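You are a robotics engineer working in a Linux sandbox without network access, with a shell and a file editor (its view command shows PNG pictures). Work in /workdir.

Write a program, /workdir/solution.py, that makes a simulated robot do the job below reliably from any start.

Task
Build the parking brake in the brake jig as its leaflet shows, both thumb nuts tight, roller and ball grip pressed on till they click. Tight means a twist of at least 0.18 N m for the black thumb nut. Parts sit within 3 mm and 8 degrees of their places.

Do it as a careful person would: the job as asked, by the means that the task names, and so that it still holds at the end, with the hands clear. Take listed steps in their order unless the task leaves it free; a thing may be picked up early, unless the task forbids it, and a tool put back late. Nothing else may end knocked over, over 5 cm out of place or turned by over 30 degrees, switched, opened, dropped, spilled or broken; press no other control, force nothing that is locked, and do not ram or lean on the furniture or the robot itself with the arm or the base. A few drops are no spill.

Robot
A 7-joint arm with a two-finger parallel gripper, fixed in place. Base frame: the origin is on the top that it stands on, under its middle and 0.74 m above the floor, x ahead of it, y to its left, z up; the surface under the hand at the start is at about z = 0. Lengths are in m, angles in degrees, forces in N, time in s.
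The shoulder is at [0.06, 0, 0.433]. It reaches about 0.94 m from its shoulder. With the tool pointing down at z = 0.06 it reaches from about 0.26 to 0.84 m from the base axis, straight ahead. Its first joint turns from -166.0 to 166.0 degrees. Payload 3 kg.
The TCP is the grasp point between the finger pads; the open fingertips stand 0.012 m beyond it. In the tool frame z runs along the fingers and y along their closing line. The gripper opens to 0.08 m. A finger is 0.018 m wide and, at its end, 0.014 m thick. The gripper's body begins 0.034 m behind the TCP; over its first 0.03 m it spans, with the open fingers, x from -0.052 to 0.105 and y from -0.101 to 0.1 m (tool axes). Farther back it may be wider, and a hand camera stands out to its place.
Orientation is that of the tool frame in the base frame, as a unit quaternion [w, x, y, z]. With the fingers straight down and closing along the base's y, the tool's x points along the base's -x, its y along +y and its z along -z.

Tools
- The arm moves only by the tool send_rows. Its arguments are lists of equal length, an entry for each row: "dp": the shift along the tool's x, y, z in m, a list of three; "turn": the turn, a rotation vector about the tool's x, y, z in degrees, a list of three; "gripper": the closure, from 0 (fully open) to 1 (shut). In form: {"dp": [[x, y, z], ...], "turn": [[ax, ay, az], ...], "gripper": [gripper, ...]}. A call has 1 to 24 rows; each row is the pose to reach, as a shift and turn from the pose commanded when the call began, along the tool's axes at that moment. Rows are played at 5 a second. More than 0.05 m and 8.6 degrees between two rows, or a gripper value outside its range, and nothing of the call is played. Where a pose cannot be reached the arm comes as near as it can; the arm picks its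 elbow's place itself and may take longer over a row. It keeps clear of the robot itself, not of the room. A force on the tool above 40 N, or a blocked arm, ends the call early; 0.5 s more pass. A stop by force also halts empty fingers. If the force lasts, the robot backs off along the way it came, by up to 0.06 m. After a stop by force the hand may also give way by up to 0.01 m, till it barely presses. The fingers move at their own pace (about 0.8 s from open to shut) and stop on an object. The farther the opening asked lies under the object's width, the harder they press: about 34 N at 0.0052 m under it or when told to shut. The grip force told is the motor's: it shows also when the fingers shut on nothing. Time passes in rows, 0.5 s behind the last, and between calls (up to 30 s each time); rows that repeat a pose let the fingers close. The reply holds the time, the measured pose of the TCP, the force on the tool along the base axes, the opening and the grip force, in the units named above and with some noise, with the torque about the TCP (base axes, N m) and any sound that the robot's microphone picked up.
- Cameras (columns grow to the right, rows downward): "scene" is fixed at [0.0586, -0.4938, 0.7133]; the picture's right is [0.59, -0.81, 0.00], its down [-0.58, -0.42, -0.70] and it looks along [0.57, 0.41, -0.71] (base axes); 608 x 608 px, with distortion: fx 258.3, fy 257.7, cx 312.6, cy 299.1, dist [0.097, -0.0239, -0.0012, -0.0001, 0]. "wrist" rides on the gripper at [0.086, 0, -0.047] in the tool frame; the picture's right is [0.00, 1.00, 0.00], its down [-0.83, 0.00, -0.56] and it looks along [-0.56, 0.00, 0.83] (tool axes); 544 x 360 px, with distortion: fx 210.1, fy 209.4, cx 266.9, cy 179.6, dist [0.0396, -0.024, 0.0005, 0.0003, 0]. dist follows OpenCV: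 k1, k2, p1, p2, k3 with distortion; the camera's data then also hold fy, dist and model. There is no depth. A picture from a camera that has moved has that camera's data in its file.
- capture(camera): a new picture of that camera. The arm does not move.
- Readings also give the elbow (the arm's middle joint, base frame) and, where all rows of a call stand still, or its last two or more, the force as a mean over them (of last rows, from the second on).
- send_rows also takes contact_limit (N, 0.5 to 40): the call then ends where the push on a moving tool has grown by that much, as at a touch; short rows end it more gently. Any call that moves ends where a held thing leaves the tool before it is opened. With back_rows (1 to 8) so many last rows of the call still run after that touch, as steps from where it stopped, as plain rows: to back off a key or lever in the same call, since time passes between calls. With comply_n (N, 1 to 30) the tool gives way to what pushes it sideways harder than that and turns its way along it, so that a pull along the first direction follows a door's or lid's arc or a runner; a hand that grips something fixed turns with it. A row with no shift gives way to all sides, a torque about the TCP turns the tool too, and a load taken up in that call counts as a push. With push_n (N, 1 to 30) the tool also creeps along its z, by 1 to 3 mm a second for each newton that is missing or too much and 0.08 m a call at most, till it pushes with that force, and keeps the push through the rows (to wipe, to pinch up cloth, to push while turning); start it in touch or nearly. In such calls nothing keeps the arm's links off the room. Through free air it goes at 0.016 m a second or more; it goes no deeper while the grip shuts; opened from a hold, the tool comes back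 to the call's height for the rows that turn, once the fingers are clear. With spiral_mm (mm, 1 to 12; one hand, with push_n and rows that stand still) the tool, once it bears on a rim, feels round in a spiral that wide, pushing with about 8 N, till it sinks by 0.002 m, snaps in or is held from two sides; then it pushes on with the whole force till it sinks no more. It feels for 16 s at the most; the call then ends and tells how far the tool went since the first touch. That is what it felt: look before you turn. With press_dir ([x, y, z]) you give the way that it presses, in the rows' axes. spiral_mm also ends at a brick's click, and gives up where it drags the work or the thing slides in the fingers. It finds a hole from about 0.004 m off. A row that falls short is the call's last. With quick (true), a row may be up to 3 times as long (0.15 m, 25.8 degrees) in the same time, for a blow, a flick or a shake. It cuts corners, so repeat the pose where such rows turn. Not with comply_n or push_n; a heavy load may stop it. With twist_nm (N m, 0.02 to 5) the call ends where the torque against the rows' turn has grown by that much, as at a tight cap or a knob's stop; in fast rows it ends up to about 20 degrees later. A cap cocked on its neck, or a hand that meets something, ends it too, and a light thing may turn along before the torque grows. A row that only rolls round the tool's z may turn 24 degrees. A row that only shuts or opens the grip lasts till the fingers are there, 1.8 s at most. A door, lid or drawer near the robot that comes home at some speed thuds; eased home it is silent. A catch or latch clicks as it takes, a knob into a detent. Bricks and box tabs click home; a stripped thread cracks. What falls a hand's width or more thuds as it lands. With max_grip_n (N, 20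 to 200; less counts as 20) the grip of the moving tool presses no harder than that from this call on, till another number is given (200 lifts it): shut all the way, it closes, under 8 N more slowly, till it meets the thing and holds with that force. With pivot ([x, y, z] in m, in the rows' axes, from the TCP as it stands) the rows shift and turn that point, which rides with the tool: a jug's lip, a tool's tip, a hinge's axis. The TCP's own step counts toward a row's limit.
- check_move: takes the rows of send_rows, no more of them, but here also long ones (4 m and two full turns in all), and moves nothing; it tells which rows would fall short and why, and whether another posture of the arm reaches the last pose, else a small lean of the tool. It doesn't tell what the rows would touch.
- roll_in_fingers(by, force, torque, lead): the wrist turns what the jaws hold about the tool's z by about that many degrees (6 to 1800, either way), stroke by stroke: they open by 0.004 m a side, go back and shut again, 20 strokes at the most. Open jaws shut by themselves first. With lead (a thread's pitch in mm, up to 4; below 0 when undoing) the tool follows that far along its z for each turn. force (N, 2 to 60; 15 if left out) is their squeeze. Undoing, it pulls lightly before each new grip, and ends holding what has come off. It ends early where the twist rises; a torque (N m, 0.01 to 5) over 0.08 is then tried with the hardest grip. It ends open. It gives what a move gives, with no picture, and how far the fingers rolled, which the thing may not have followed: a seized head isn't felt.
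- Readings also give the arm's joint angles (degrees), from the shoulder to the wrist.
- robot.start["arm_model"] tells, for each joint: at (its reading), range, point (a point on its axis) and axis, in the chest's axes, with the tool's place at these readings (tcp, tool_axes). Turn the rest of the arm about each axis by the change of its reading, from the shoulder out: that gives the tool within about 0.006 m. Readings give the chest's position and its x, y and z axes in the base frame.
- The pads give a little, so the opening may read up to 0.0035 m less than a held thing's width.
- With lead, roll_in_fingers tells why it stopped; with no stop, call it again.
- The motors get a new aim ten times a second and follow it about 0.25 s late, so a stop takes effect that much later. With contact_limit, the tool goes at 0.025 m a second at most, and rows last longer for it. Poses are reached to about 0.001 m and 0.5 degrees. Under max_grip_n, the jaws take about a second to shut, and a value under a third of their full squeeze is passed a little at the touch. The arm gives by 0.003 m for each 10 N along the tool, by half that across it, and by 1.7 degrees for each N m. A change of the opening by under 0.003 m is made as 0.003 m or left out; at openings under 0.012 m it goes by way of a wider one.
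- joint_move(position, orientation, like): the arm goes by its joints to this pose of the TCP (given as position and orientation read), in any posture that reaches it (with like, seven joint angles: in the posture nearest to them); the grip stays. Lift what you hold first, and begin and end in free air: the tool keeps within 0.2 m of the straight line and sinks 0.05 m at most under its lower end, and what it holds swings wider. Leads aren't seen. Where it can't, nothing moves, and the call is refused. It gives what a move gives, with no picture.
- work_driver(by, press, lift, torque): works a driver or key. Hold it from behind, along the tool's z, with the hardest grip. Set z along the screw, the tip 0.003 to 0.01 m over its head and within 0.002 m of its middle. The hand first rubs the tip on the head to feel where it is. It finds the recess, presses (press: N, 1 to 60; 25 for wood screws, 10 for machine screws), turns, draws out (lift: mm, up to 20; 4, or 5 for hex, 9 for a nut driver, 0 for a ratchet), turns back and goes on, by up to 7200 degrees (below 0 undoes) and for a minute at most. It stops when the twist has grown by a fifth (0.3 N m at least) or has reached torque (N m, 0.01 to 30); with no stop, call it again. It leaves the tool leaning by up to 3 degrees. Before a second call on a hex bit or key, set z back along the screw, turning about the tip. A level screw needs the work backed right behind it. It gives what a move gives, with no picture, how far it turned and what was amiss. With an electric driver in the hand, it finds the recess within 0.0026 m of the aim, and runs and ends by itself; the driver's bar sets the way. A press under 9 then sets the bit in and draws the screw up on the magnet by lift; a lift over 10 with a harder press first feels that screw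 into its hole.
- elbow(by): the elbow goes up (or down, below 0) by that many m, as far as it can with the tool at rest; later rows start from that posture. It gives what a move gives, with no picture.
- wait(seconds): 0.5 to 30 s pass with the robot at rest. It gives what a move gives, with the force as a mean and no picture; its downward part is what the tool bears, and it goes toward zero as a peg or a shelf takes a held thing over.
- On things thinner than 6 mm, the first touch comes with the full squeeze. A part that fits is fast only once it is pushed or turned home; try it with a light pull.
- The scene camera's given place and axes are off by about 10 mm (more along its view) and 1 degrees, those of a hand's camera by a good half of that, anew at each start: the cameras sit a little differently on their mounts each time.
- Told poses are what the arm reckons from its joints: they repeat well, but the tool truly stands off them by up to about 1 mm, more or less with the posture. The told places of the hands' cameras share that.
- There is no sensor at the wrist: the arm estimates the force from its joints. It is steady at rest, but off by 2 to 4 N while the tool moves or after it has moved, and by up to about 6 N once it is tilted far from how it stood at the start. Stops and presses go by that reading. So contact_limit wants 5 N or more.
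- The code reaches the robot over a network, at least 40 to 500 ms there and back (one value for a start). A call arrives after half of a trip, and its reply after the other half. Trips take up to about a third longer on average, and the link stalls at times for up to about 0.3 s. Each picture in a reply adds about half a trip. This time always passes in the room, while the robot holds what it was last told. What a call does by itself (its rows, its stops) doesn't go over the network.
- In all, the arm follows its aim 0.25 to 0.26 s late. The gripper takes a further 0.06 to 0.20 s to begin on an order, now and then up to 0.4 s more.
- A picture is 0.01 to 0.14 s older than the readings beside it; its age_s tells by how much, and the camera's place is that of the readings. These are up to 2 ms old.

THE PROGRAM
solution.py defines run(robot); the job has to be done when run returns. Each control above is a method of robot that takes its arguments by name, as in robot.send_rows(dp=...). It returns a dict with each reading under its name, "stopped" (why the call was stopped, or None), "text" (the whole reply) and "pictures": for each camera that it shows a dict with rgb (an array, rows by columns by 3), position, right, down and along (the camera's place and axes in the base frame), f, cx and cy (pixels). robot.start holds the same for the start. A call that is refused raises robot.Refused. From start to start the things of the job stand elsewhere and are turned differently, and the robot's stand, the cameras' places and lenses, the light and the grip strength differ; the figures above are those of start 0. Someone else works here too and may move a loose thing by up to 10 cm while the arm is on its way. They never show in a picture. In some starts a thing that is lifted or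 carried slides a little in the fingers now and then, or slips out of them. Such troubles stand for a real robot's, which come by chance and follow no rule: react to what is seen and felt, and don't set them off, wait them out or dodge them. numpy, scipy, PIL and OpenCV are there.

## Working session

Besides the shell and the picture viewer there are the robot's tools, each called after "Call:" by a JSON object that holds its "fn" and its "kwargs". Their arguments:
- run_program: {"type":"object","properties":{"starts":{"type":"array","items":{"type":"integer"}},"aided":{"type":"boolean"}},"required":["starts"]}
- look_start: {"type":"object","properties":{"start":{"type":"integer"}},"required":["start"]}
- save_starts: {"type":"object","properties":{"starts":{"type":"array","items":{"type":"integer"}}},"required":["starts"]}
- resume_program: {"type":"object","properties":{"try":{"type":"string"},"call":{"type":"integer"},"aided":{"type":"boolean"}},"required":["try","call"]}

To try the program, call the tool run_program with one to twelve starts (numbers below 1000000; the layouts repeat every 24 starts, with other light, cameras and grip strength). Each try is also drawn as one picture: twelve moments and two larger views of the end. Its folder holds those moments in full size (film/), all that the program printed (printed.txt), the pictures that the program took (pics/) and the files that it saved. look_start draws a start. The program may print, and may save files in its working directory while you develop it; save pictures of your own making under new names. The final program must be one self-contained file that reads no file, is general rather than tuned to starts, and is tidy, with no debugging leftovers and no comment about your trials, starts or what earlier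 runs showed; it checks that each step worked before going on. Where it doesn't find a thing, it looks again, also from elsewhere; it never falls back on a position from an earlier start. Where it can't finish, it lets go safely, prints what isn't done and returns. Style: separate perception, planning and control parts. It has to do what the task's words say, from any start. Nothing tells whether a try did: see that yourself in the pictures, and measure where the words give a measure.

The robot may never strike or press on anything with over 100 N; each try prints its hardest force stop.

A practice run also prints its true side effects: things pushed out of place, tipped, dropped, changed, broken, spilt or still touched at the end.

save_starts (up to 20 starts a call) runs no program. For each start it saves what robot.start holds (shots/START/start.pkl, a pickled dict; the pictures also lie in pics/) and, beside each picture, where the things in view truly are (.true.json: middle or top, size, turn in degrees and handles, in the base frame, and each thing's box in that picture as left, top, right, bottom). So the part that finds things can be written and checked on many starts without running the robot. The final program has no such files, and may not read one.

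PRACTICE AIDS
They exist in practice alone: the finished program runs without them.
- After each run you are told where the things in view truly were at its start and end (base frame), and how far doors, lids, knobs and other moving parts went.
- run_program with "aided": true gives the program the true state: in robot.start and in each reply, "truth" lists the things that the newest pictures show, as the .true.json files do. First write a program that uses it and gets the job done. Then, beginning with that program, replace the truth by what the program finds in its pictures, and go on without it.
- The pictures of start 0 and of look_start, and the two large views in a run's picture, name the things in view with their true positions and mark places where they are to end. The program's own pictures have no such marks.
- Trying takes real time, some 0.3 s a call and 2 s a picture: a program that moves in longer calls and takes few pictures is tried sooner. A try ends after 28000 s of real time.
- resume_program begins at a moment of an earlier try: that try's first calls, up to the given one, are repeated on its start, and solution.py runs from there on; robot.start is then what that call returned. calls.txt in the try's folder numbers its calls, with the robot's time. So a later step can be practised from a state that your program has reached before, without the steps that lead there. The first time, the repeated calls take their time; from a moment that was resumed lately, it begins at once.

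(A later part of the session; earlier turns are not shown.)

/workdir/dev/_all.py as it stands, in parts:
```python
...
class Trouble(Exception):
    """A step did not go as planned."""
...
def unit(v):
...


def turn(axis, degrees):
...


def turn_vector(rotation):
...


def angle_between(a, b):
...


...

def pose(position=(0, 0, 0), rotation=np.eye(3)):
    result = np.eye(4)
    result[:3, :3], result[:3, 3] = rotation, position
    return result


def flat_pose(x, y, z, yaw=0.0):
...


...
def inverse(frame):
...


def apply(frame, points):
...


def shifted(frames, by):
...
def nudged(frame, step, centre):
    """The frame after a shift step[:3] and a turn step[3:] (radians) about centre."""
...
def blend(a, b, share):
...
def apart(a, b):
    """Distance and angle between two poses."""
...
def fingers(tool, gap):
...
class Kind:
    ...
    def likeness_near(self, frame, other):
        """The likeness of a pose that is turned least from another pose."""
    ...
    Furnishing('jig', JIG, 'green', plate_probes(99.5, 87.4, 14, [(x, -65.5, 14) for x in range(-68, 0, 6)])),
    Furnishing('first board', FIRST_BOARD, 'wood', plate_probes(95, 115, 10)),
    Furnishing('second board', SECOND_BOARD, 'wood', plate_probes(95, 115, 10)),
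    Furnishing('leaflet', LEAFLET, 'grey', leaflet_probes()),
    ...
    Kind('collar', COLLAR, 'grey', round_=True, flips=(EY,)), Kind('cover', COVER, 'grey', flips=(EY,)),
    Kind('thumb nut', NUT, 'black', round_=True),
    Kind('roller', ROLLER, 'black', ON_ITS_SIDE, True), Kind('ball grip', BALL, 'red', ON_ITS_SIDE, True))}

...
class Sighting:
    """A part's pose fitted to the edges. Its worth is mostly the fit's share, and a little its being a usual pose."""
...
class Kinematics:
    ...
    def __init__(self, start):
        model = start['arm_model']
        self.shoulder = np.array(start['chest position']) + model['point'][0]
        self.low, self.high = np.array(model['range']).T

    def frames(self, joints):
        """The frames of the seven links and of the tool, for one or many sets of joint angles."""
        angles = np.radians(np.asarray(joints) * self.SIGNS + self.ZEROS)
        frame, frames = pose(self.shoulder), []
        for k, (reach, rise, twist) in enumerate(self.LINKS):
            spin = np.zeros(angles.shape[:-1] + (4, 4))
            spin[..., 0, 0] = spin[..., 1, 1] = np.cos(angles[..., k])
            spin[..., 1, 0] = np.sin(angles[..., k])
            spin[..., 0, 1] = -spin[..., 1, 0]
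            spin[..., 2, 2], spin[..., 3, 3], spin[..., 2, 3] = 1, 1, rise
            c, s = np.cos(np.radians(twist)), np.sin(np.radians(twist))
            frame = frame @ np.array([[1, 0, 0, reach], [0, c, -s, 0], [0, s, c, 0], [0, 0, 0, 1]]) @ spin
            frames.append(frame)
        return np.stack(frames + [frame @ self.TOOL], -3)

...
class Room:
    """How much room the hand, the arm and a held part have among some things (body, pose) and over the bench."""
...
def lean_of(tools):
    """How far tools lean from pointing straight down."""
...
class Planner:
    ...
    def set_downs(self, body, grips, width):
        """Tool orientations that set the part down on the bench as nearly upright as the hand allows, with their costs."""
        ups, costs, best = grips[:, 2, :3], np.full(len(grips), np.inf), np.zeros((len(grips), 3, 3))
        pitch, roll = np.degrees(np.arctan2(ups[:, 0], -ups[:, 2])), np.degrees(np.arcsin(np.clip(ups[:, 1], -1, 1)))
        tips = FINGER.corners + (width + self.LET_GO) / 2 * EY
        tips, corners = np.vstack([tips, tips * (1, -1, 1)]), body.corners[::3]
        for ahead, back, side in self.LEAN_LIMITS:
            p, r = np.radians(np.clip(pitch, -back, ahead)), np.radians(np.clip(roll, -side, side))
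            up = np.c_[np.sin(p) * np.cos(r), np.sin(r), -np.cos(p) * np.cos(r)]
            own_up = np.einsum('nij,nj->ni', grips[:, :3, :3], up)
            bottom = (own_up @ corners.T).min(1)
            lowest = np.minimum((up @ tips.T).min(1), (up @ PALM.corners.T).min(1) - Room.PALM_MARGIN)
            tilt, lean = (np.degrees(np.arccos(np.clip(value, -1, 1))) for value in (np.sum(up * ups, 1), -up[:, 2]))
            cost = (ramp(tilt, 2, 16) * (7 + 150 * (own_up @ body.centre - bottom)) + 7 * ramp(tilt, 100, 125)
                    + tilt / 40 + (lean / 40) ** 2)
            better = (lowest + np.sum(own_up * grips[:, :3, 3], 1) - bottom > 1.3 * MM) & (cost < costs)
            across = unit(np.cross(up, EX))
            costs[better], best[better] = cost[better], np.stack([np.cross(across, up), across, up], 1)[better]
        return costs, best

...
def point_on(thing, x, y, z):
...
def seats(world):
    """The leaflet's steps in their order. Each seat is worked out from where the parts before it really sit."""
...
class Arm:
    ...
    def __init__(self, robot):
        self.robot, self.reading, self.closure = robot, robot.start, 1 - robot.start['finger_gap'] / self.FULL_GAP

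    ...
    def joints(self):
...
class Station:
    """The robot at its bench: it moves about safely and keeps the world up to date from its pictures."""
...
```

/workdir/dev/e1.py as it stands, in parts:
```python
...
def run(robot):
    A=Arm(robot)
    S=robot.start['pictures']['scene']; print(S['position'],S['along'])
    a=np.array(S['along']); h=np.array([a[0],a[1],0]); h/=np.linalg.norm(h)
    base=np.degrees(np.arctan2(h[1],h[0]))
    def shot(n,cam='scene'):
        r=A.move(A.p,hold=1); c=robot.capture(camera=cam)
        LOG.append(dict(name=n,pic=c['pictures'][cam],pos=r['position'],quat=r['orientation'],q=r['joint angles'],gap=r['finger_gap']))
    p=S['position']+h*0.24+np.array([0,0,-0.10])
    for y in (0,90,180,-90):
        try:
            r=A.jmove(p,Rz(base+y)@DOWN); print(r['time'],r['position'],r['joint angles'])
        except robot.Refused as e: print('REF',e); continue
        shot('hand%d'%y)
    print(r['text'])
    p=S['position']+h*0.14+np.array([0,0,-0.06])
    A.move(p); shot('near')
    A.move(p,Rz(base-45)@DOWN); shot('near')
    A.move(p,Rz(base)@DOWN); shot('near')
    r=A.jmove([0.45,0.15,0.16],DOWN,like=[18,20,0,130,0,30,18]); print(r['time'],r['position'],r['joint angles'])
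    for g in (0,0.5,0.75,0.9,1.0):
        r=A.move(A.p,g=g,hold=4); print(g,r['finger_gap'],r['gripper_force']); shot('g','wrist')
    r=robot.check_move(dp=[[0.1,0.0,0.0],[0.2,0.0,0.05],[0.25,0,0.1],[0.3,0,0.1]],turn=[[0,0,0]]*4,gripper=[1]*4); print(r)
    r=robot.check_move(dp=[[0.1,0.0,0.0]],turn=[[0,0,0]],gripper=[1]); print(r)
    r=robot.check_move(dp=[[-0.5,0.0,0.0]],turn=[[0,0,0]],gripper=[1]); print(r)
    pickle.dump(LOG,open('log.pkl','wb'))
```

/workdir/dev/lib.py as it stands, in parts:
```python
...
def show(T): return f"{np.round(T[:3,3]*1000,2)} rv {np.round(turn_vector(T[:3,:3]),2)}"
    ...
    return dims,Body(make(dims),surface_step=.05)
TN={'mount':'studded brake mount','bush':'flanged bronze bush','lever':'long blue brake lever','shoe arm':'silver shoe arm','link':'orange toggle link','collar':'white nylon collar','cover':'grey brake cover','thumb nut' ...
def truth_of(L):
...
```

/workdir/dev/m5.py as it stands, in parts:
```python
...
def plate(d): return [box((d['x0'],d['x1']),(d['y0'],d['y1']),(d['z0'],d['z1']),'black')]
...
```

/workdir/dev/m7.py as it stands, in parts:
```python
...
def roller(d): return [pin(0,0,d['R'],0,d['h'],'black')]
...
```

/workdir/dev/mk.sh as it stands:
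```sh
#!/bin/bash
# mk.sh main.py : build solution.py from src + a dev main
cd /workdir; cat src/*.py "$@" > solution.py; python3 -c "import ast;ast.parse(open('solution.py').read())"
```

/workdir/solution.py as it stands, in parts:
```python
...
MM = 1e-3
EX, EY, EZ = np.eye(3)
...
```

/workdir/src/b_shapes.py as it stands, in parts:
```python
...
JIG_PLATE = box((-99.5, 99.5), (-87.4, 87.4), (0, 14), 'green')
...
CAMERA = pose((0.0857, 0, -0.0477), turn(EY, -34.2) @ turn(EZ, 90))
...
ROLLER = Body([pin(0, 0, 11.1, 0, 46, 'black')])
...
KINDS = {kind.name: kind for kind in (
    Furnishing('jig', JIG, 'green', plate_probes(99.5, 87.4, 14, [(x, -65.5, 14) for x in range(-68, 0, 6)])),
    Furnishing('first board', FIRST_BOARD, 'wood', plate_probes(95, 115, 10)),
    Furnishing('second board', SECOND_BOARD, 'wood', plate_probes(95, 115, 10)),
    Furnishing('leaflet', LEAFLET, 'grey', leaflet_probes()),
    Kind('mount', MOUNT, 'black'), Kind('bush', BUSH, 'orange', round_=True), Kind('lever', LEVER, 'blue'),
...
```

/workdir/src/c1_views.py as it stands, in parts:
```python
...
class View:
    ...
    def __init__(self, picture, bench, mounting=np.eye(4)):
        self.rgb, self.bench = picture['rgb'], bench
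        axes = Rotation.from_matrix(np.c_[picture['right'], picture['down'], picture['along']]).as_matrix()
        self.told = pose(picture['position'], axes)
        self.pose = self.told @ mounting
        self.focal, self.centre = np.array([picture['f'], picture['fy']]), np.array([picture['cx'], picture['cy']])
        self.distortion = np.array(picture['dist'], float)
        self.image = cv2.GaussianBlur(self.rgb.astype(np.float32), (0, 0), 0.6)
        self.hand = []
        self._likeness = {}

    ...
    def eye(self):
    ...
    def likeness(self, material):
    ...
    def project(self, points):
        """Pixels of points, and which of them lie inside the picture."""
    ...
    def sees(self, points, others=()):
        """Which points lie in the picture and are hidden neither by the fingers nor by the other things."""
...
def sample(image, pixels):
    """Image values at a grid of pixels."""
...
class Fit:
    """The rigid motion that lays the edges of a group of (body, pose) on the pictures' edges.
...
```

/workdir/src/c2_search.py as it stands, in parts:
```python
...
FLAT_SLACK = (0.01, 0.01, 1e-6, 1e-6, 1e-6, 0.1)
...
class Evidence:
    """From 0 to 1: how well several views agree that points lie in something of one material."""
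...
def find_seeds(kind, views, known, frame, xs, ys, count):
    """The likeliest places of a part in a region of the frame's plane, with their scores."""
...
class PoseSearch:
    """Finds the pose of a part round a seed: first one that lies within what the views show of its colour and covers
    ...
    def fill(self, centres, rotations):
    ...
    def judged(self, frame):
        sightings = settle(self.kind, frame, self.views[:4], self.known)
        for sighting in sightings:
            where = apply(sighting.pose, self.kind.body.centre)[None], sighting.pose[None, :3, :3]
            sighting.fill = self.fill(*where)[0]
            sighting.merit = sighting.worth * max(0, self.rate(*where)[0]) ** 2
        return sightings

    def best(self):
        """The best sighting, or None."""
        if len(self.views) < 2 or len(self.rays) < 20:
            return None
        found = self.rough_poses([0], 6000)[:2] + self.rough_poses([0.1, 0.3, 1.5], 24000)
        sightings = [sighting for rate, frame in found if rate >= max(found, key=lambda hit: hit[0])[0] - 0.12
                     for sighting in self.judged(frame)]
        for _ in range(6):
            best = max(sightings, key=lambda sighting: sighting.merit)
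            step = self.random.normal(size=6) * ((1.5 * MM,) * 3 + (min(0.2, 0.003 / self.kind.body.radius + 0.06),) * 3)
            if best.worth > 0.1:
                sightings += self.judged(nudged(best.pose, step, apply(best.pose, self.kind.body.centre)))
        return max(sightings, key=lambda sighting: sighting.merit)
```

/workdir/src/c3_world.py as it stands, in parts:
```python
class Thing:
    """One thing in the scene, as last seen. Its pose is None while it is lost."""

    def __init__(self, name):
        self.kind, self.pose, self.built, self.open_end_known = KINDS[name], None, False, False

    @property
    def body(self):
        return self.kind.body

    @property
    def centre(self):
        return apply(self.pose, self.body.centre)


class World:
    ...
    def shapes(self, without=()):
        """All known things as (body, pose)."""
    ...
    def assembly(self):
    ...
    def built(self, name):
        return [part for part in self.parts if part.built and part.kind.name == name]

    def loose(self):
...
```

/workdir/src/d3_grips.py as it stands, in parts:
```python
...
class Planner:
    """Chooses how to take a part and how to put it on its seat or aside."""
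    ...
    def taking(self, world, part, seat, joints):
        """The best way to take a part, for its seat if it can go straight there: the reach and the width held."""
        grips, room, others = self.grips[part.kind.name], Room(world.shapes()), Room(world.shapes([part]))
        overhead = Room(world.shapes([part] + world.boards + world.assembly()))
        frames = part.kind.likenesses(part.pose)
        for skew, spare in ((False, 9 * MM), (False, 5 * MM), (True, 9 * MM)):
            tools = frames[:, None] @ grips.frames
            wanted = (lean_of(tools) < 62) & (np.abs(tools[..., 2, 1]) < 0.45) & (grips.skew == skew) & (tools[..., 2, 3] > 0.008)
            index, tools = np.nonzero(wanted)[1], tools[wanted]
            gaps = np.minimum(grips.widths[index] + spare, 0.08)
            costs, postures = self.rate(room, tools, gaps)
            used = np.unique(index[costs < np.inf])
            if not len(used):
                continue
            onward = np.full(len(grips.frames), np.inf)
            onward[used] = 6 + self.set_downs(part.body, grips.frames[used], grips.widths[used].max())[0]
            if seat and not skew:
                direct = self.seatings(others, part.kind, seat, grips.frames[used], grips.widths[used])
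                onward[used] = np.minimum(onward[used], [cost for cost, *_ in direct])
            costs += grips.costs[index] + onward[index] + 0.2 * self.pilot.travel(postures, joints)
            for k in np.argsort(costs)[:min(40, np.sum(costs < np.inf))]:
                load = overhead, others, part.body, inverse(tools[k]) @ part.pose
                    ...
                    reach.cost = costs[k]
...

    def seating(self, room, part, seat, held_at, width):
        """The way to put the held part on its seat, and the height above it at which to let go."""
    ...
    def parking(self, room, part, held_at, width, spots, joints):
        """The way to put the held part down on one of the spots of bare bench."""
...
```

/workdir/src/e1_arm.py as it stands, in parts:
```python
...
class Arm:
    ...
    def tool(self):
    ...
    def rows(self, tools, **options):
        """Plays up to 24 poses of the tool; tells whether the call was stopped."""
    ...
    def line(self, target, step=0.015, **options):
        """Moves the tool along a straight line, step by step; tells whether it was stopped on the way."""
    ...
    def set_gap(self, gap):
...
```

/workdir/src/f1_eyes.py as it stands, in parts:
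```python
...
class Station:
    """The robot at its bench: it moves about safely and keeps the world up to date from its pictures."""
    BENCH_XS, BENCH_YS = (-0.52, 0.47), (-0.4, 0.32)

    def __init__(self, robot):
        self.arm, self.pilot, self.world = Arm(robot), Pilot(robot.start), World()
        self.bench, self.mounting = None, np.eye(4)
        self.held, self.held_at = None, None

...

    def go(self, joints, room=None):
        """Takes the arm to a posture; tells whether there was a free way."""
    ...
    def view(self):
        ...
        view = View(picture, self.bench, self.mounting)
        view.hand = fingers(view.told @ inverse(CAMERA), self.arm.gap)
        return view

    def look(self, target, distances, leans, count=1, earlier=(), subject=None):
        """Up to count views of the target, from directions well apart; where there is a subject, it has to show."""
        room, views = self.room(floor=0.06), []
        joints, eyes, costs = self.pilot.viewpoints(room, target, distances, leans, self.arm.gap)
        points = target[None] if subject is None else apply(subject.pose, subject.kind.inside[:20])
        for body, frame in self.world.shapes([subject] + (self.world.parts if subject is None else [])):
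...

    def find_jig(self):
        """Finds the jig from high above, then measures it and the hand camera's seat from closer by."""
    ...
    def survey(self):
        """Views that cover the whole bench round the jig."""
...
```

```bash
cd /workdir && cat > src/c4_checks.py <<'E'


# ======================================================================================================================
# Perception: checks on things that are known already
# ======================================================================================================================

def has_gone(part, views, known):
    """Whether the views show the part's place, and nothing of its colour there."""
    points, shares = apply(part.pose, part.kind.inside), []
    for view in views:
        shown = view.sees(points, known)
        if shown.mean() > 0.6 and np.linalg.norm(view.eye - part.centre) < 0.36:
            shares.append(sample(view.likeness(part.kind.material), view.project(points[shown])[0][None]).mean())
    return bool(shares) and max(shares) < 0.2


def bore_signs(frame, views, known):
    """For the roller's foot and its top: how much darker the end's middle is than its rim, or None if it isn't seen."""
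    circle, signs = np.array([turn(EZ, angle) @ EX for angle in range(0, 360, 15)]), []
    for height, outward in ((0, -frame[:3, 2]), (ROLLER.corners[:, 2].max(), frame[:3, 2])):
        middle, rim = (apply(frame, np.vstack([circle * r * MM + height * EZ for r in radii])) for radii in ((1, 2.5), (7.2, 8.6)))
        seen = [view for view in views if angle_between(view.eye - middle[0], outward) < 56
                and np.linalg.norm(view.eye - middle[0]) < 0.26 and view.sees(middle, known).all()]
        greys = [[np.median(sample(view.image.mean(2), view.project(points)[0][None])) + 2 for points in (rim, middle)]
                 for view in seen]
        signs.append(max(np.log(light / dark) for light, dark in greys) if greys else None)
    return signs


def bare_bench(views, jig):
    """Points in front of the jig round which the views show nothing but the bench."""
    cell = 0.01
    grid = np.stack(np.meshgrid(np.arange(-0.55, 0.5, cell), np.arange(-0.42, -0.07, cell)), -1)
    points = apply(jig, np.dstack([grid, np.zeros(grid.shape[:2])])) * (1, 1, 0)
    bare = np.pad(Evidence(views, 'bench')(points) > 0.5, 1).astype(np.uint8)
    room = cv2.distanceTransform(bare, cv2.DIST_L2, 3)[1:-1, 1:-1] * cell
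    return points[(room > 0.035) & (grid[..., 1] > -0.33)]


def seen_shift(things, view, others, play):
    """How things that stand fast seem to be moved in a view, the arm's reckoning being a little off: a fit."""
    return Fit([(thing.body, thing.pose) for thing in things], [view], others,
               (play, play, play / 2, play / 0.3, play / 0.3, play / 0.1), play=0.01 * MM)


def seen_in_hand(kind, view, held_at, sure):
    """The fit of a part between the fingers, from where it was last; unless that is sure, it may have slid or swung."""
    def fit(slide, swing, slack):
        start = view.tool @ nudged(held_at, np.r_[slide[0], 0, slide[1], 0, swing, 0], 0.003 * EZ)
        return Fit([(kind.body, start)], [view], (), np.array([1.5, 1, 0.7, 8, 12, 8]) * MM * slack,
                   axes=view.tool[:3, :3], centre=apply(view.tool, 0.003 * EZ), play=0.01 * MM)

    stayed = fit((0, 0), 0, 1 if sure else 3)
    moved = max((fit((x * MM, z * MM), swing, 5) for x, z in ((0, 0), (0, 4), (0, 8), (-4, 0), (4, 2))
                 for swing in (0, -0.2, 0.2)), key=lambda found: found.share)
    return moved if moved.share > 1.12 * stayed.share + 0.02 else stayed
E
python3 - <<'E'
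p='/workdir/src/c1_views.py'; s=open(p).read()
s=s.replace('''        self.pose = self.told @ mounting
        self.focal''','''        self.pose, self.tool = self.told @ mounting, self.told @ inverse(CAMERA)
        self.focal''')
open(p,'w').write(s)
p='/workdir/src/c2_search.py'; s=open(p).read()
s=s.replace('''            sighting.fill = self.fill(*where)[0]
''','''            sighting.score = sighting.worth * self.fill(*where)[0]
''')
s=s.replace('''    def best(self):
        """The best sighting, or None."""''','''    def best(self, *guesses):
        """The best sighting, or None. Poses that are likely already can be given as guesses."""''')
s=s.replace('''        sightings = [sighting for rate, frame in found if rate >= max(found, key=lambda hit: hit[0])[0] - 0.12
                     for sighting in self.judged(frame)]
''','''        good = [frame for rate, frame in found if rate >= max(rate for rate, _ in found) - 0.12]
        sightings = [sighting for frame in good + list(guesses) for sighting in self.judged(frame)]
''')
open(p,'w').write(s)

p='/workdir/src/c3_world.py'; s=open(p).read()
s=s.replace('''    """One thing in the scene, as last seen. Its pose is None while it is lost."""

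    def __init__(self, name):
        self.kind, self.pose, self.built, self.open_end_known = KINDS[name], None, False, False
''','''    """One thing in the scene, as last seen. Its pose is None while it is lost."""

    def __init__(self, name):
        self.name, self.kind, self.pose, self.built = name, KINDS[name], None, False
''')
s=s.replace("part.kind.name == name","part.name == name")
s+='''
    def lying_on(self, part):
        """The loose parts that reach over this one."""
        def covers(other):
            points = apply(other.pose, other.body.surface)
            points = points[np.linalg.norm((points - part.centre)[:, :2], axis=1) < part.body.radius]
            return any(np.any(part.body.distance(apply(inverse(part.pose), points - drop * EZ)) < -1 * MM)
                       for drop in np.arange(5, 30, 4) * MM)
        return [other for other in self.loose() if other is not part and covers(other)]

    def on_jig(self):
        """The loose parts that reach over the jig's plate."""
        return [part for part in self.loose()
                if JIG_PLATE.distance(apply(inverse(self.jig.pose) @ part.pose, part.body.surface) * (1, 1, 0)
                                      + 7 * MM * EZ).min() < 0]
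'''
open(p,'w').write(s)

p='/workdir/src/f1_eyes.py'; s=open(p).read()
s=s.replace("view.hand = fingers(view.told @ inverse(CAMERA), self.arm.gap)","view.hand = fingers(view.tool, self.arm.gap)")
s=s.replace('''    BENCH_XS, BENCH_YS = (-0.52, 0.47), (-0.4, 0.32)
''','''    BENCH = (-0.52, 0.47), (-0.4, 0.32)
    CLOSE = (0.18, 0.21, 0.25), (30, 40, 20, 5)
    SURE, DOUBTFUL = 0.38, 0.17
''')
s=s.replace('''        self.bench, self.mounting = None, np.eye(4)
''','''        self.bench, self.mounting, self.spots = None, np.eye(4), None
''')
s=s.replace('''count=1, earlier=(), subject=None):
        """Up to count views of the target, from directions well apart; where there is a subject, it has to show."""''','''count=1, earlier=(), subject=None, side=None):
        """Up to count views of the target, from directions well apart or else from the side given. Where there is
        a subject, it has to show."""''')
s=s.replace('''        points = target[None] if subject is None''','''        if side is not None:
            costs += 40 * (1 - unit(eyes - target) @ side)
        points = target[None] if subject is None''')
s+='''
    def take_stock(self):
        """Finds the jig, the leaflet, the boards and the parts."""
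        world = self.world
        views = self.find_jig()[1:] + self.survey()
        self.find_flat(world.leaflet, views, world.jig.pose, (-0.2, 0.12), (0.15, 0.36), (-15, 15))
        for board, xs in zip(world.boards, ((-0.38, -0.15), (0.15, 0.34))):
            self.find_flat(board, views, world.jig.pose, xs, (-0.2, 0.15), (-45, 45))
        self.spots = bare_bench(views, world.jig.pose)
        for part in world.parts:
            self.find(part, views, world.jig.pose, *self.BENCH)

    def find_flat(self, thing, views, frame, xs, ys, yaws):
        known = self.world.shapes([thing])
        score, found = find_flat(thing.kind, views, known, frame, xs, ys, yaws, 1200)
        if score > 0.35:
            thing.pose = Fit([(thing.body, found)], views, known, FLAT_SLACK).pose

    def close_ups(self, point, views):
        """So many more views of the point that three show it from close by."""
        around = point + 0.02 * np.array([EX, -EX, EY, -EY])
        close = [view for view in views if np.linalg.norm(view.eye - point) < 0.215 and view.sees(around).all()]
        return self.look(point, *self.CLOSE, max(1, 3 - len(close)), close)

    def find(self, part, views, frame, xs, ys):
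        """Seeks a part in a region of the frame's plane, adding close views of the likely places to those given."""
        part.pose, known = None, self.world.shapes([part])
        seeds = [seed for _, seed in find_seeds(part.kind, views, known, frame, xs, ys, 3)]
        if part.name == 'collar' and self.world.boards[1].pose is not None:
            seeds += [point_on(self.world.boards[1], -69, y, 23) for y in (-33, -88)]
        guesses, best = [PoseSearch(part.kind, views, known, seed).best() for seed in seeds], None
        for guess in sorted(filter(None, guesses), key=lambda sighting: -sighting.score)[:3]:
            if guess.score > (0.5 * best.score if best else 0.03) and not (best and best.score > self.SURE):
                centre = apply(guess.pose, part.body.centre)
                views += self.close_ups(centre, views)
                sighting = PoseSearch(part.kind, views, known, centre).best(guess.pose)
                best = max(filter(None, (best, sighting)), key=lambda sighting: sighting.score, default=None)
        return self.accept(part, best)

    def accept(self, part, sighting):
        if sighting is None or sighting.score < self.DOUBTFUL:
            return False
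        part.pose = max(sighting.pose @ np.array(part.kind.flips), key=lambda frame: frame[2, 2])
        return True

    def find_again(self, part, near=None):
        """Seeks a part that is not where it was: round that place first, then all over the bench."""
        part.pose = None
        if near is not None:
            views = self.look(near * (1, 1, 0), (0.27, 0.32), (20, 30, 10), 4)
            for board in self.world.boards:
                if board.pose is not None and np.linalg.norm(board.centre - near) < 0.2:
                    self.find_flat(board, views, board.pose, (-0.12, 0.12), (-0.12, 0.12), (-35, 35))
            if self.find(part, views, flat_pose(*near[:2], 0), (-0.17, 0.17), (-0.17, 0.17)):
                return
        self.find(part, self.survey() + self.look(self.world.jig.centre, (0.26,), (25, 10), 3), self.world.jig.pose, *self.BENCH)

    def inspect(self, part):
        """Looks closely at a loose part and what lies round it, and seeks what has gone."""
        for _ in range(3):
            if part.pose is None:
                break
            views, centre = self.look(part.centre, *self.CLOSE, 3, subject=part), part.centre
            gone = [other for other in self.world.loose() if other is not part
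                    and np.linalg.norm(other.centre - centre) < 0.18 and has_gone(other, views, self.world.shapes([other]))]
            there = self.accept(part, PoseSearch(part.kind, views, self.world.shapes([part] + gone), centre).best(part.pose))
            if there and part.name == 'roller':
                self.tell_ends(part, views)
            for other in gone + ([] if there else [part]):
                self.find_again(other, other.centre)
            if there:
                return
        raise Trouble(f'the {part.name} was not found')

    def tell_ends(self, roller, views):
        """Turns the roller's pose round if its bore opens at what was taken for its top."""
        known = self.world.shapes([roller])
        for end, side in enumerate((-roller.pose[:3, 2], roller.pose[:3, 2])):
            if side[2] > -0.3 and bore_signs(roller.pose, views, known)[end] is None:
                views += self.look(roller.centre, (0.19, 0.22), (55, 45, 20), subject=roller, side=side)
        foot, top = (0.12 if sign is None else sign for sign in bore_signs(roller.pose, views, known))
        if top > foot:
            roller.pose = roller.pose @ nudged(np.eye(4), np.r_[0, 0, 0, np.pi * EX], ROLLER.centre)
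'''
open(p,'w').write(s)

p='/workdir/src/d3_grips.py'; s=open(p).read()
s=s.replace("Room(world.shapes([part] + world.boards + world.assembly()))","Room(world.shapes(world.parts + world.boards + [world.jig]))")
s=s.replace("self.grips[part.kind.name]","self.grips[part.name]")
open(p,'w').write(s)
E
cat > src/f2_hands.py <<'E'


# ======================================================================================================================
# Control: handling parts
# ======================================================================================================================

class Handler:
    """Takes parts, and puts them aside or on their seats."""
    TOUCH, HOVER = 7, 3 * MM

    def __init__(self, station):
        self.station, self.arm, self.world = station, station.arm, station.world
        self.planner = Planner(station.pilot)
        self.width = 0.0

    def holds(self):
        return self.arm.gap > self.width - 4.5 * MM

    def feel_to(self, tool, slow=0.015):
        """Moves the tool there, the last stretch slowly, unless it touches something; tells how far it stayed off."""
        distance = apart(self.arm.tool, tool)[0]
        far = distance > slow + 3 * MM
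        if not (far and self.arm.line(blend(tool, self.arm.tool, slow / distance), 4 * MM, contact_limit=self.TOUCH + 2)):
            self.arm.line(tool, 1.5 * MM, contact_limit=self.TOUCH)
        return apart(self.arm.tool, tool)[0]

    def go_in(self, way, tool):
        """Goes back along a way out, to the tool pose; tells how far it stayed off."""
        for stop in way[-2::-1]:
            if self.feel_to(stop, 5 * MM) > 3 * MM:
                return apart(self.arm.tool, tool)[0]
        return self.feel_to(tool)

    def go_out(self, way):
        for stop in way:
            if self.arm.line(stop, 4 * MM, contact_limit=20):
                raise Trouble('the hand caught on something')

    def take(self, part, seat=None):
        """Picks a loose part up, in a grip that suits its seat if there is one."""
        station, arm = self.station, self.arm
        station.inspect(part)
        reach, self.width = self.planner.taking(self.world, part, seat, arm.joints)
        if reach is None:
            raise Trouble(f'the hand has no room to take the {part.name}')
        arm.set_gap(reach.gap)
        if not station.go(reach.joints):
            raise Trouble(f'there is no free way to the {part.name}')
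        view, others = station.view(), self.world.shapes([part])
        seen = Fit([(part.body, part.pose)], [view], others, (3 * MM, 3 * MM, 0.3 * MM, 0.005, 0.005, 0.05), play=0.01 * MM)
        if seen.shown > 0.3 and (seen.share < 0.2 or np.linalg.norm(apply(seen.motion, part.centre) - part.centre) > 4 * MM):
            raise Trouble(f'the {part.name} has moved')
        motion = seen.motion @ arm.tool @ inverse(view.tool)
        way, held_at = motion @ np.array(reach.way), inverse(reach.tool) @ part.pose
        if self.go_in(way, motion @ reach.tool) > 2.5 * MM:
            self.go_out(way)
            raise Trouble(f'the fingers met something beside the {part.name}')
        held_at = inverse(arm.tool) @ motion @ part.pose
        arm.set_gap(0)
        if not self.holds() or arm.gap > self.width + 4 * MM:
            arm.set_gap(reach.gap)
            self.go_out(way)
            raise Trouble(f'the grip on the {part.name} missed')
        station.held, station.held_at = part, held_at
        self.go_out(way)
        self.see_held(station.view(), angle_between(part.pose[:3, 2], EZ) < 0.5)

    def see_held(self, view, sure=True):
        """Finds how the part lies in the fingers now; gives its pose."""
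        station = self.station
        if not self.holds():
            raise Trouble(f'the {station.held.name} slipped out of the fingers')
        seen = seen_in_hand(station.held.kind, view, station.held_at, sure)
        station.held_at = inverse(view.tool) @ seen.pose
        return seen.pose

    def let_go(self, reach):
        station, part = self.station, self.station.held
        self.arm.ease()
        part.pose = self.arm.tool @ station.held_at
        self.arm.set_gap(min(self.width + self.planner.LET_GO, self.arm.FULL_GAP))
        station.held = None
        self.go_out(self.arm.tool @ inverse(reach.tool) @ np.array(reach.way))

    def put_aside(self):
        """Puts the held part down on the bare bench, as nearly upright as can be."""
        station, part = self.station, self.station.held
        reach = self.planner.parking(station.room(), part, station.held_at, self.width, station.spots, self.arm.joints)
        if reach is None or not station.go(reach.joints):
            raise Trouble(f'there is no place to put the {part.name} down')
        before = station.held_at
        self.see_held(station.view())
        sag = np.subtract(*(apply(reach.tool @ held_at, part.body.corners)[:, 2].min() for held_at in (before, station.held_at)))
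        if self.go_in(reach.way, shifted(reach.tool, (sag - 2 * MM) * EZ)) > 8 * MM:
            self.go_out(reach.way)
            station.spots = station.spots[np.linalg.norm((station.spots - reach.tool[:3, 3])[:, :2], axis=1) > 0.06]
            raise Trouble(f'something lies where the {part.name} was to be put down')
        self.let_go(reach)

    def seen_seat(self, seat, view):
        """The seat's pose as a view shows it."""
        others = [(self.station.held.body, view.tool @ self.station.held_at)] if self.station.held else []
        return seen_shift(self.world.assembly(), view, others, 1.5 * MM).motion @ seat.pose

    def line_up(self, seat):
        """Brings the held part just over its pins, by eye; gives the tool's pose for the part to be seated."""
        station, kind = self.station, self.station.held.kind
        for _ in range(5):
            view = station.view()
            held = self.see_held(view)
            goal = kind.likeness_near(self.seen_seat(seat, view), held)
            seated = goal @ inverse(held) @ view.tool
            hover = shifted(seated, (seat.entry + self.HOVER) * EZ)
            errors = apply(hover @ station.held_at, kind.skin) - apply(held, kind.skin)
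            seated, hover = (self.arm.tool @ inverse(view.tool) @ tool for tool in (seated, hover))
            if np.abs(errors[:, :2]).max() < 0.3 * MM and np.abs(errors[:, 2]).max() < 1.5 * MM:
                break
            self.arm.line(hover, 2 * MM, contact_limit=self.TOUCH)
        return seated

    def slide_on(self, seated):
        """Lowers the held part till the tool is there; where it lands on a pin's tip, it feels round for the hole."""
        arm = self.arm
        self.feel_to(shifted(seated, -1.5 * MM * EZ), 0.06)
        for _ in range(3):
            if arm.tool[2, 3] < seated[2, 3] + 2.5 * MM:
                return True
            arm.rows([arm.tool] * 3, push_n=8, spiral_mm=3, press_dir=(-arm.tool[2, :3]).tolist())
        return arm.tool[2, 3] < seated[2, 3] + 2.5 * MM

    def put_on(self, seat):
        """Puts the held part on its seat; tells whether the grip allowed that."""
        station, part = self.station, self.station.held
        reach, short = self.planner.seating(station.room(), part, seat, station.held_at, self.width)
        if reach is None or not station.go(reach.joints):
            return False
        seated = shifted(self.line_up(seat), short * EZ)
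        if not self.slide_on(seated):
            self.go_out(reach.way)
            raise Trouble(f'the {part.name} did not slide onto its seat')
        self.let_go(reach)
        return True
E
cat >> src/e1_arm.py <<'E'

    def ease(self):
        """Gives way until the tool hardly presses any more."""
        if np.linalg.norm(self.force) > 3:
            self.rows([shifted(self.tool, self.force * (0.15 * MM, 0.15 * MM, 0.25 * MM))])
E
cat dev/o1.txt dev/o2.txt
```

```text
24(0): bush(0>P0 t0) roll(50>P40 t0) thum(0>P0 t0) | moun[0>0 c0.6] bush[0>0 c0.2] bush[0>0 c0.3] leve[5>0 c0.4] shoe(0>P0 t0) shoe arm:NOPARK link(30>P20 t10) link(0>P0 t0) link(0>P0 t0) link(0>P0 t0) coll(30>P28 t2) coll[0>0 c0.3] coll[10w3>10s4 c1.3] cove(34>P25 t5) cove[0>0 c1.1] thum[0>0 c0.2] thum[0>0 c0.5] roll(0>P0 t0) roll(0>P0 t0) roll(0>P0 t0) roll(0>P0 t0) ball(11>P0 t70) ball(24>P50 t0) ball[0>0 c0.1] t88
36(12): shoe(0>P0 t0) | moun[10>10 c1.2] bush[0>0 c0.6] bush[0>0 c0.3] leve[8>15s2 c12.0] shoe[0>0 c0.7] link[0>0 c1.4] coll[0>0 c0.3] coll[0>0 c0.6] cove[4>0 c1.0] thum[0>0 c0.3] thum[0>0 c0.2] roll(30>P60 t0) roll[0>0 c0.2] ball(19>P0 t70) ball(24>P50 t0) ball[0>0 c0.1] t58
37(13): ball(18>P25 t85) bush(0>P0 t0) thum(0>P0 t0) | moun[20w3>20 c4.6] bush(30w2>P30 t0) bush[0>0 c0.2] bush[0>0 c0.4] leve[5>0 c0.3] shoe[0>0 c0.7] link[0>0 c1.4] coll[0>0 c0.2] collar:NOPARK cove[5>0 c1.0] thum[0>0 c0.1] thum[0>0 c0.2] roll(0>P0 t90) roll(20>P62 t8) roll[0>0 c0.2] ball(29>P60 t0) ball[0>0 c0.1] t53
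```

```bash
cd /workdir && cat > src/g_job.py <<'E'


# ======================================================================================================================
# The job
# ======================================================================================================================

class Job:
    """Clears the jig and goes through the leaflet's steps, checking each one and trying again where it failed."""
    TRIES = 10

    def __init__(self, robot):
        self.station = Station(robot)
        self.handler, self.arm, self.world = Handler(self.station), self.station.arm, self.station.world

    def persist(self, step, *arguments):
        """Repeats a step until it tells that it is done."""
        for _ in range(self.TRIES):
            try:
                if step(*arguments):
                    return
            except Trouble as trouble:
                print(f'Trying again: {trouble}.')
                self.recover()
        raise Trouble('too many tries failed')

    def recover(self):
        """Gets the hand clear after a trouble, and seeks a part that was dropped."""
        station, where = self.station, self.arm.tool
        dropped = station.held if station.held and not self.handler.holds() else None
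        if where[2, 3] < 0.13:
            self.arm.line(shifted(where, 0.03 * EZ), 4 * MM, contact_limit=15)
        if dropped:
            station.held = None
            station.find_again(dropped, where[:3, 3])

    def move_aside(self, part):
        if self.station.held is None:
            self.handler.take(next(iter(self.world.lying_on(part)), part))
        moved = self.station.held
        self.handler.put_aside()
        return moved is part

    def next_part(self, name):
        """The part of this name that is easiest to get at."""
        parts = [part for part in self.world.parts if part.name == name and not part.built]
        if self.station.held in parts:
            return self.station.held
        for part in parts:
            if all(other.pose is None for other in parts):
                self.station.find_again(part)
        return min(parts, key=lambda part: np.inf if part.pose is None else len(self.world.lying_on(part))
                   + abs(np.linalg.norm(part.centre[:2]) - 0.5))

    def build_in(self, seat):
        """One go at bringing a part to its seat; tells whether it sits there now."""
        station, handler, part = self.station, self.handler, self.next_part(seat.name)
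        if part.pose is None:
            raise Trouble(f'the {part.name} was not found')
        in_the_way = [other for other in self.world.on_jig() + self.world.lying_on(part) if other is not part]
        if station.held not in (None, part) or (in_the_way and station.held is None):
            self.persist(self.move_aside, station.held or in_the_way[0])
            return self.build_in(seat)
        if station.held is None:
            handler.take(part, seat)
        if not handler.put_on(seat):
            handler.put_aside()
            return False
        return self.check(part, seat)

    def check(self, part, seat):
        """Looks whether the part sits on its seat, and notes just where."""
        station, known = self.station, self.world.shapes([part])
        views = [station.view()]
        views += station.look(part.centre, (0.17, 0.2), (40, 30, 50), 1 if part.kind.round else 2, views, part)
        for view in views:
            view.pose = inverse(seen_shift(self.world.assembly(), view, [(part.body, part.pose)], 1.5 * MM).motion) @ view.pose
        goal = part.kind.likeness_near(seat.pose, part.pose)
        seen = Sighting(part.kind, goal, views, known)
        if seen.worth < 0.2 or apart(seen.pose, goal)[0] > 2 * MM or angle_between(seen.pose[:3, 2], goal[:3, 2]) > 6:
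            raise Trouble(f'the {part.name} does not sit on its seat')
        if not part.kind.round:
            goal = Fit([(part.body, goal)], views, known, (1 * MM, 1 * MM, 1e-6, 1e-6, 1e-6, 0.02), play=0.2 * MM).pose
        part.pose, part.built = max(goal @ np.array(part.kind.flips), key=lambda frame: frame[2, 2]), True
        return True

    def do(self):
        self.station.take_stock()
        for seat in seats(self.world):
            self.persist(self.build_in, seat)
E
cat > dev/trace.py <<'E'


# ---------------------------------------------------------------- dev tracing
import pickle, time, base64, zlib
np.set_printoptions(suppress=True, linewidth=200, precision=2)
TN={'mount':'studded brake mount','bush':'flanged bronze bush','lever':'long blue brake lever','shoe arm':'silver shoe arm','link':'orange toggle link','collar':'white nylon collar','cover':'grey brake cover','thumb nut':'black thumb nut','roller':'fluted shoe roller','ball grip':'red ball grip','first board':'first brake kitting board','second board':'second brake kitting board','leaflet':'brake leaflet'}
class Spy:
    def __init__(s, robot, n=0):
        s.r, s.n, s.start, s.Refused, s.truth, s.loud = robot, n, robot.start, robot.Refused, {}, False
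    def __getattr__(s, name):
        def call(**a):
            s.n += 1; r = getattr(s.r, name)(**a)
            if name == 'capture': s.truth = r.get('truth') or []
            elif r.get('stopped') or s.loud or name == 'roll_in_fingers' or 'spiral_mm' in a or 'sound' in r['text']:
                extra = ' / '.join(l for l in r['text'].split('\n') if l.split(':')[0] not in ('time','position','orientation','force','moment','finger_gap','gripper_force','joint angles','elbow','chest position','chest axes','truth'))
                print(f"    #{s.n} {name} {({k:v for k,v in a.items() if k not in ('dp','turn','gripper','position','orientation','like','press_dir')})} p{np.array(r['position'])*1000} F{np.array(r['force'])} M{np.array(r['moment'])} gap{r['finger_gap']*1000:.1f} {extra[:400]}")
            return r
        return call
def fmt(T): return f"{T[:3,3]*1000} rv{turn_vector(T[:3,:3]).round(1)}"
def state_of(job):
    S=job.station; w=job.world; things=[w.jig,w.leaflet]+w.boards+w.parts
    return dict(poses=[(t.pose,t.built) for t in things],bench=S.bench,mounting=S.mounting,spots=S.spots,held=w.parts.index(S.held) if S.held else None,held_at=S.held_at,width=job.handler.width,closure=job.arm.closure)
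def restore(job,d):
    S=job.station; w=job.world
    for t,(p,b) in zip([w.jig,w.leaflet]+w.boards+w.parts,d['poses']): t.pose,t.built=p,b
    S.bench,S.mounting,S.spots,S.held_at,job.handler.width,job.arm.closure=d['bench'],d['mounting'],d['spots'],d['held_at'],d['width'],d['closure']
    S.held=None if d['held'] is None else w.parts[d['held']]
LOG=dict(views=[],states={})
def traced(robot, n=0):
    spy=Spy(robot,n); job=Job(spy); S=job.station; tags=[]; g=globals()
    def wrap(obj,name,note=None,after=None,save=False):
        f=getattr(obj,name)
        def w(*a,**k):
            label=f"{name} {' '.join(getattr(x,'name','') for x in a if hasattr(x,'name'))}"
            if save: LOG['states'][spy.n]=state_of(job)
            if note: print(f"{'  '*min(len(tags),1)}#{spy.n} t{S.arm.reading['time']:.0f} cpu{time.process_time():.0f} {label}")
            tags.append(label)
            try: r=f(*a,**k)
            finally: tags.pop()
            if after: after(r,*a)
            return r
        setattr(obj,name,w)
    def terr(part):
        ts=[t for t in spy.truth if t['name']==TN[part.name]]
        if not ts or part.pose is None: return ''
        t=min(ts,key=lambda t:np.linalg.norm(part.centre-t['centre'])); return f"err{(part.centre-t['centre'])*1000} tilt {angle_between(part.pose[:3,2],EZ):.0f}/{t['tilt']}"
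    def on_view(v): LOG['views'].append(dict(n=spy.n,tags=list(tags),gap=S.arm.gap,tool=S.arm.tool,truth=spy.truth,state={k:x for k,x in state_of(job).items() if k!='spots'}))
    wrap(S,'view',after=on_view)
    wrap(S,'accept',after=lambda r,p,s: print(f"    {'saw' if r else 'MISSED'} {p.name} score {s.score if s else 0:.2f} {'' if not r else (apply(inverse(job.world.jig.pose),p.centre)*1000).round()} {terr(p)}"))
    for n_ in ('take_stock','find_again'): wrap(S,n_,True)
    wrap(S,'inspect'); wrap(S,'tell_ends')
    wrap(job,'build_in',True,save=True); wrap(job,'recover',True)
    wrap(job,'check',after=lambda r,p,s: print(f"    built {p.name} {fmt(inverse(p.kind.likeness_near(s.pose,p.pose))@p.pose)} {terr(p)}"))
    H=job.handler
    wrap(H,'take',True,save=True); wrap(H,'put_aside',True,save=True); wrap(H,'put_on',True,save=True)
    wrap(H,'line_up'); wrap(H,'slide_on',after=lambda r,T: print(f"    slide_on {r} off {(S.arm.tool[:3,3]-T[:3,3])*1000} F{S.arm.force}"))
    wrap(H.planner,'taking',after=lambda r,*a: print(f"    grip lean {lean_of(r[0].tool):.0f} ways {len(r[0].way)} w {r[1]*1000:.1f} cost {r[0].cost:.1f} q{r[0].joints.round()}" if r[0] else '    NO GRIP'))
    f0=g['seen_in_hand']
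    def sih(kind,view,held_at,sure):
        r=f0(kind,view,held_at,sure); d=inverse(view.tool)@r.pose; c=kind.body.centre
        print(f"    #{spy.n} in hand share {r.share:.2f} moved {(apply(d,c)-apply(held_at,c))*1000} rv{turn_vector(d[:3,:3]@held_at[:3,:3].T).round(1)} gap {S.arm.gap*1000:.1f}"); return r
    g['seen_in_hand']=sih
    f1=H.seen_seat
    def ss(seat,view):
        r=f1(seat,view); held=view.tool@S.held_at; print(f"      seat moved {(r[:3,3]-seat.pose[:3,3])*1000} part-seat {fmt(inverse(S.held.kind.likeness_near(r,held))@held)}"); return r
    H.seen_seat=ss
    return job,spy
def finish():
    pickle.dump(LOG,open('log.pkl','wb')); print('cpu',round(time.process_time()))
E
cat > dev/e7.py <<'E'
def run(robot):
    job,spy=traced(robot)
    try:
        job.station.take_stock()
        for seat in seats(job.world):
            if seat.name=='thumb nut': break
            job.persist(job.build_in,seat)
        LOG['states'][spy.n]=state_of(job); print('END',spy.n)
    except Exception:
        import traceback; print(traceback.format_exc()[-1500:])
    finish()
E
sed -i 's/^    TRIES = 10/    TRIES = 4/' src/g_job.py; dev/mk.sh dev/trace.py dev/e7.py; cat dev/o1.txt dev/o2.txt | tail -n +2
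```

```text
25(1): roll(15>P0 t90) | moun[0>0 c0.7] bush[0>0 c0.2] bush[0>0 c0.3] leve[5>0 c0.4] shoe[11>0 c0.8] link(40w2>P25 t15) link[0>0 c1.4] coll[20w3>20 c2.9] coll[10w3>10 c1.3] cove(40>P25 t15) cove[0>0 c1.0] thum[0>0 c0.5] thum[0>0 c0.3] roll(30w3>P60 t0) roll(10>P10 t0) roll(10>P10 t0) roll(10>P10 t0) ball(17>P20 t70) ball(30>P40 t0) ball[0>0 c0.2] t59
36(12): shoe(0>P0 t0) | moun[10>10 c1.2] bush[0>0 c0.6] bush[0>0 c0.3] leve[8>15s2 c12.0] shoe[0>0 c0.7] link[0>0 c1.4] coll[0>0 c0.3] coll[0>0 c0.6] cove[4>0 c1.0] thum[0>0 c0.3] thum[0>0 c0.2] roll(30>P60 t0) roll[0>0 c0.2] ball(19>P0 t70) ball(24>P50 t0) ball[0>0 c0.1] t58
37(13): ball(18>P25 t85) bush(0>P0 t0) thum(0>P0 t0) | moun[20w3>20 c4.6] bush(30w2>P30 t0) bush[0>0 c0.2] bush[0>0 c0.4] leve[5>0 c0.3] shoe[0>0 c0.7] link[0>0 c1.4] coll[0>0 c0.2] collar:NOPARK cove[5>0 c1.0] thum[0>0 c0.1] thum[0>0 c0.2] roll(0>P0 t90) roll(20>P62 t8) roll[0>0 c0.2] ball(29>P60 t0) ball[0>0 c0.1] t53
38(14): thum(0>P0 t0) | moun[0>0 c0.6] bush[0>0 c0.3] bush:NOGRIP leve[0>0 c0.3] shoe[0w3>0 c2.5] link[0>0 c1.4] coll[0>0 c0.3] coll[0>0 c1.3] cove[0>0 c1.0] thum[0>0 c0.2] thum[0>0 c0.2] roll(18>P20 t90) roll(50>P40 t0) roll[0>0 c0.3] ball(11>P0 t70) ball(40>P28 t2) ball[0>0 c0.2] t48
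```

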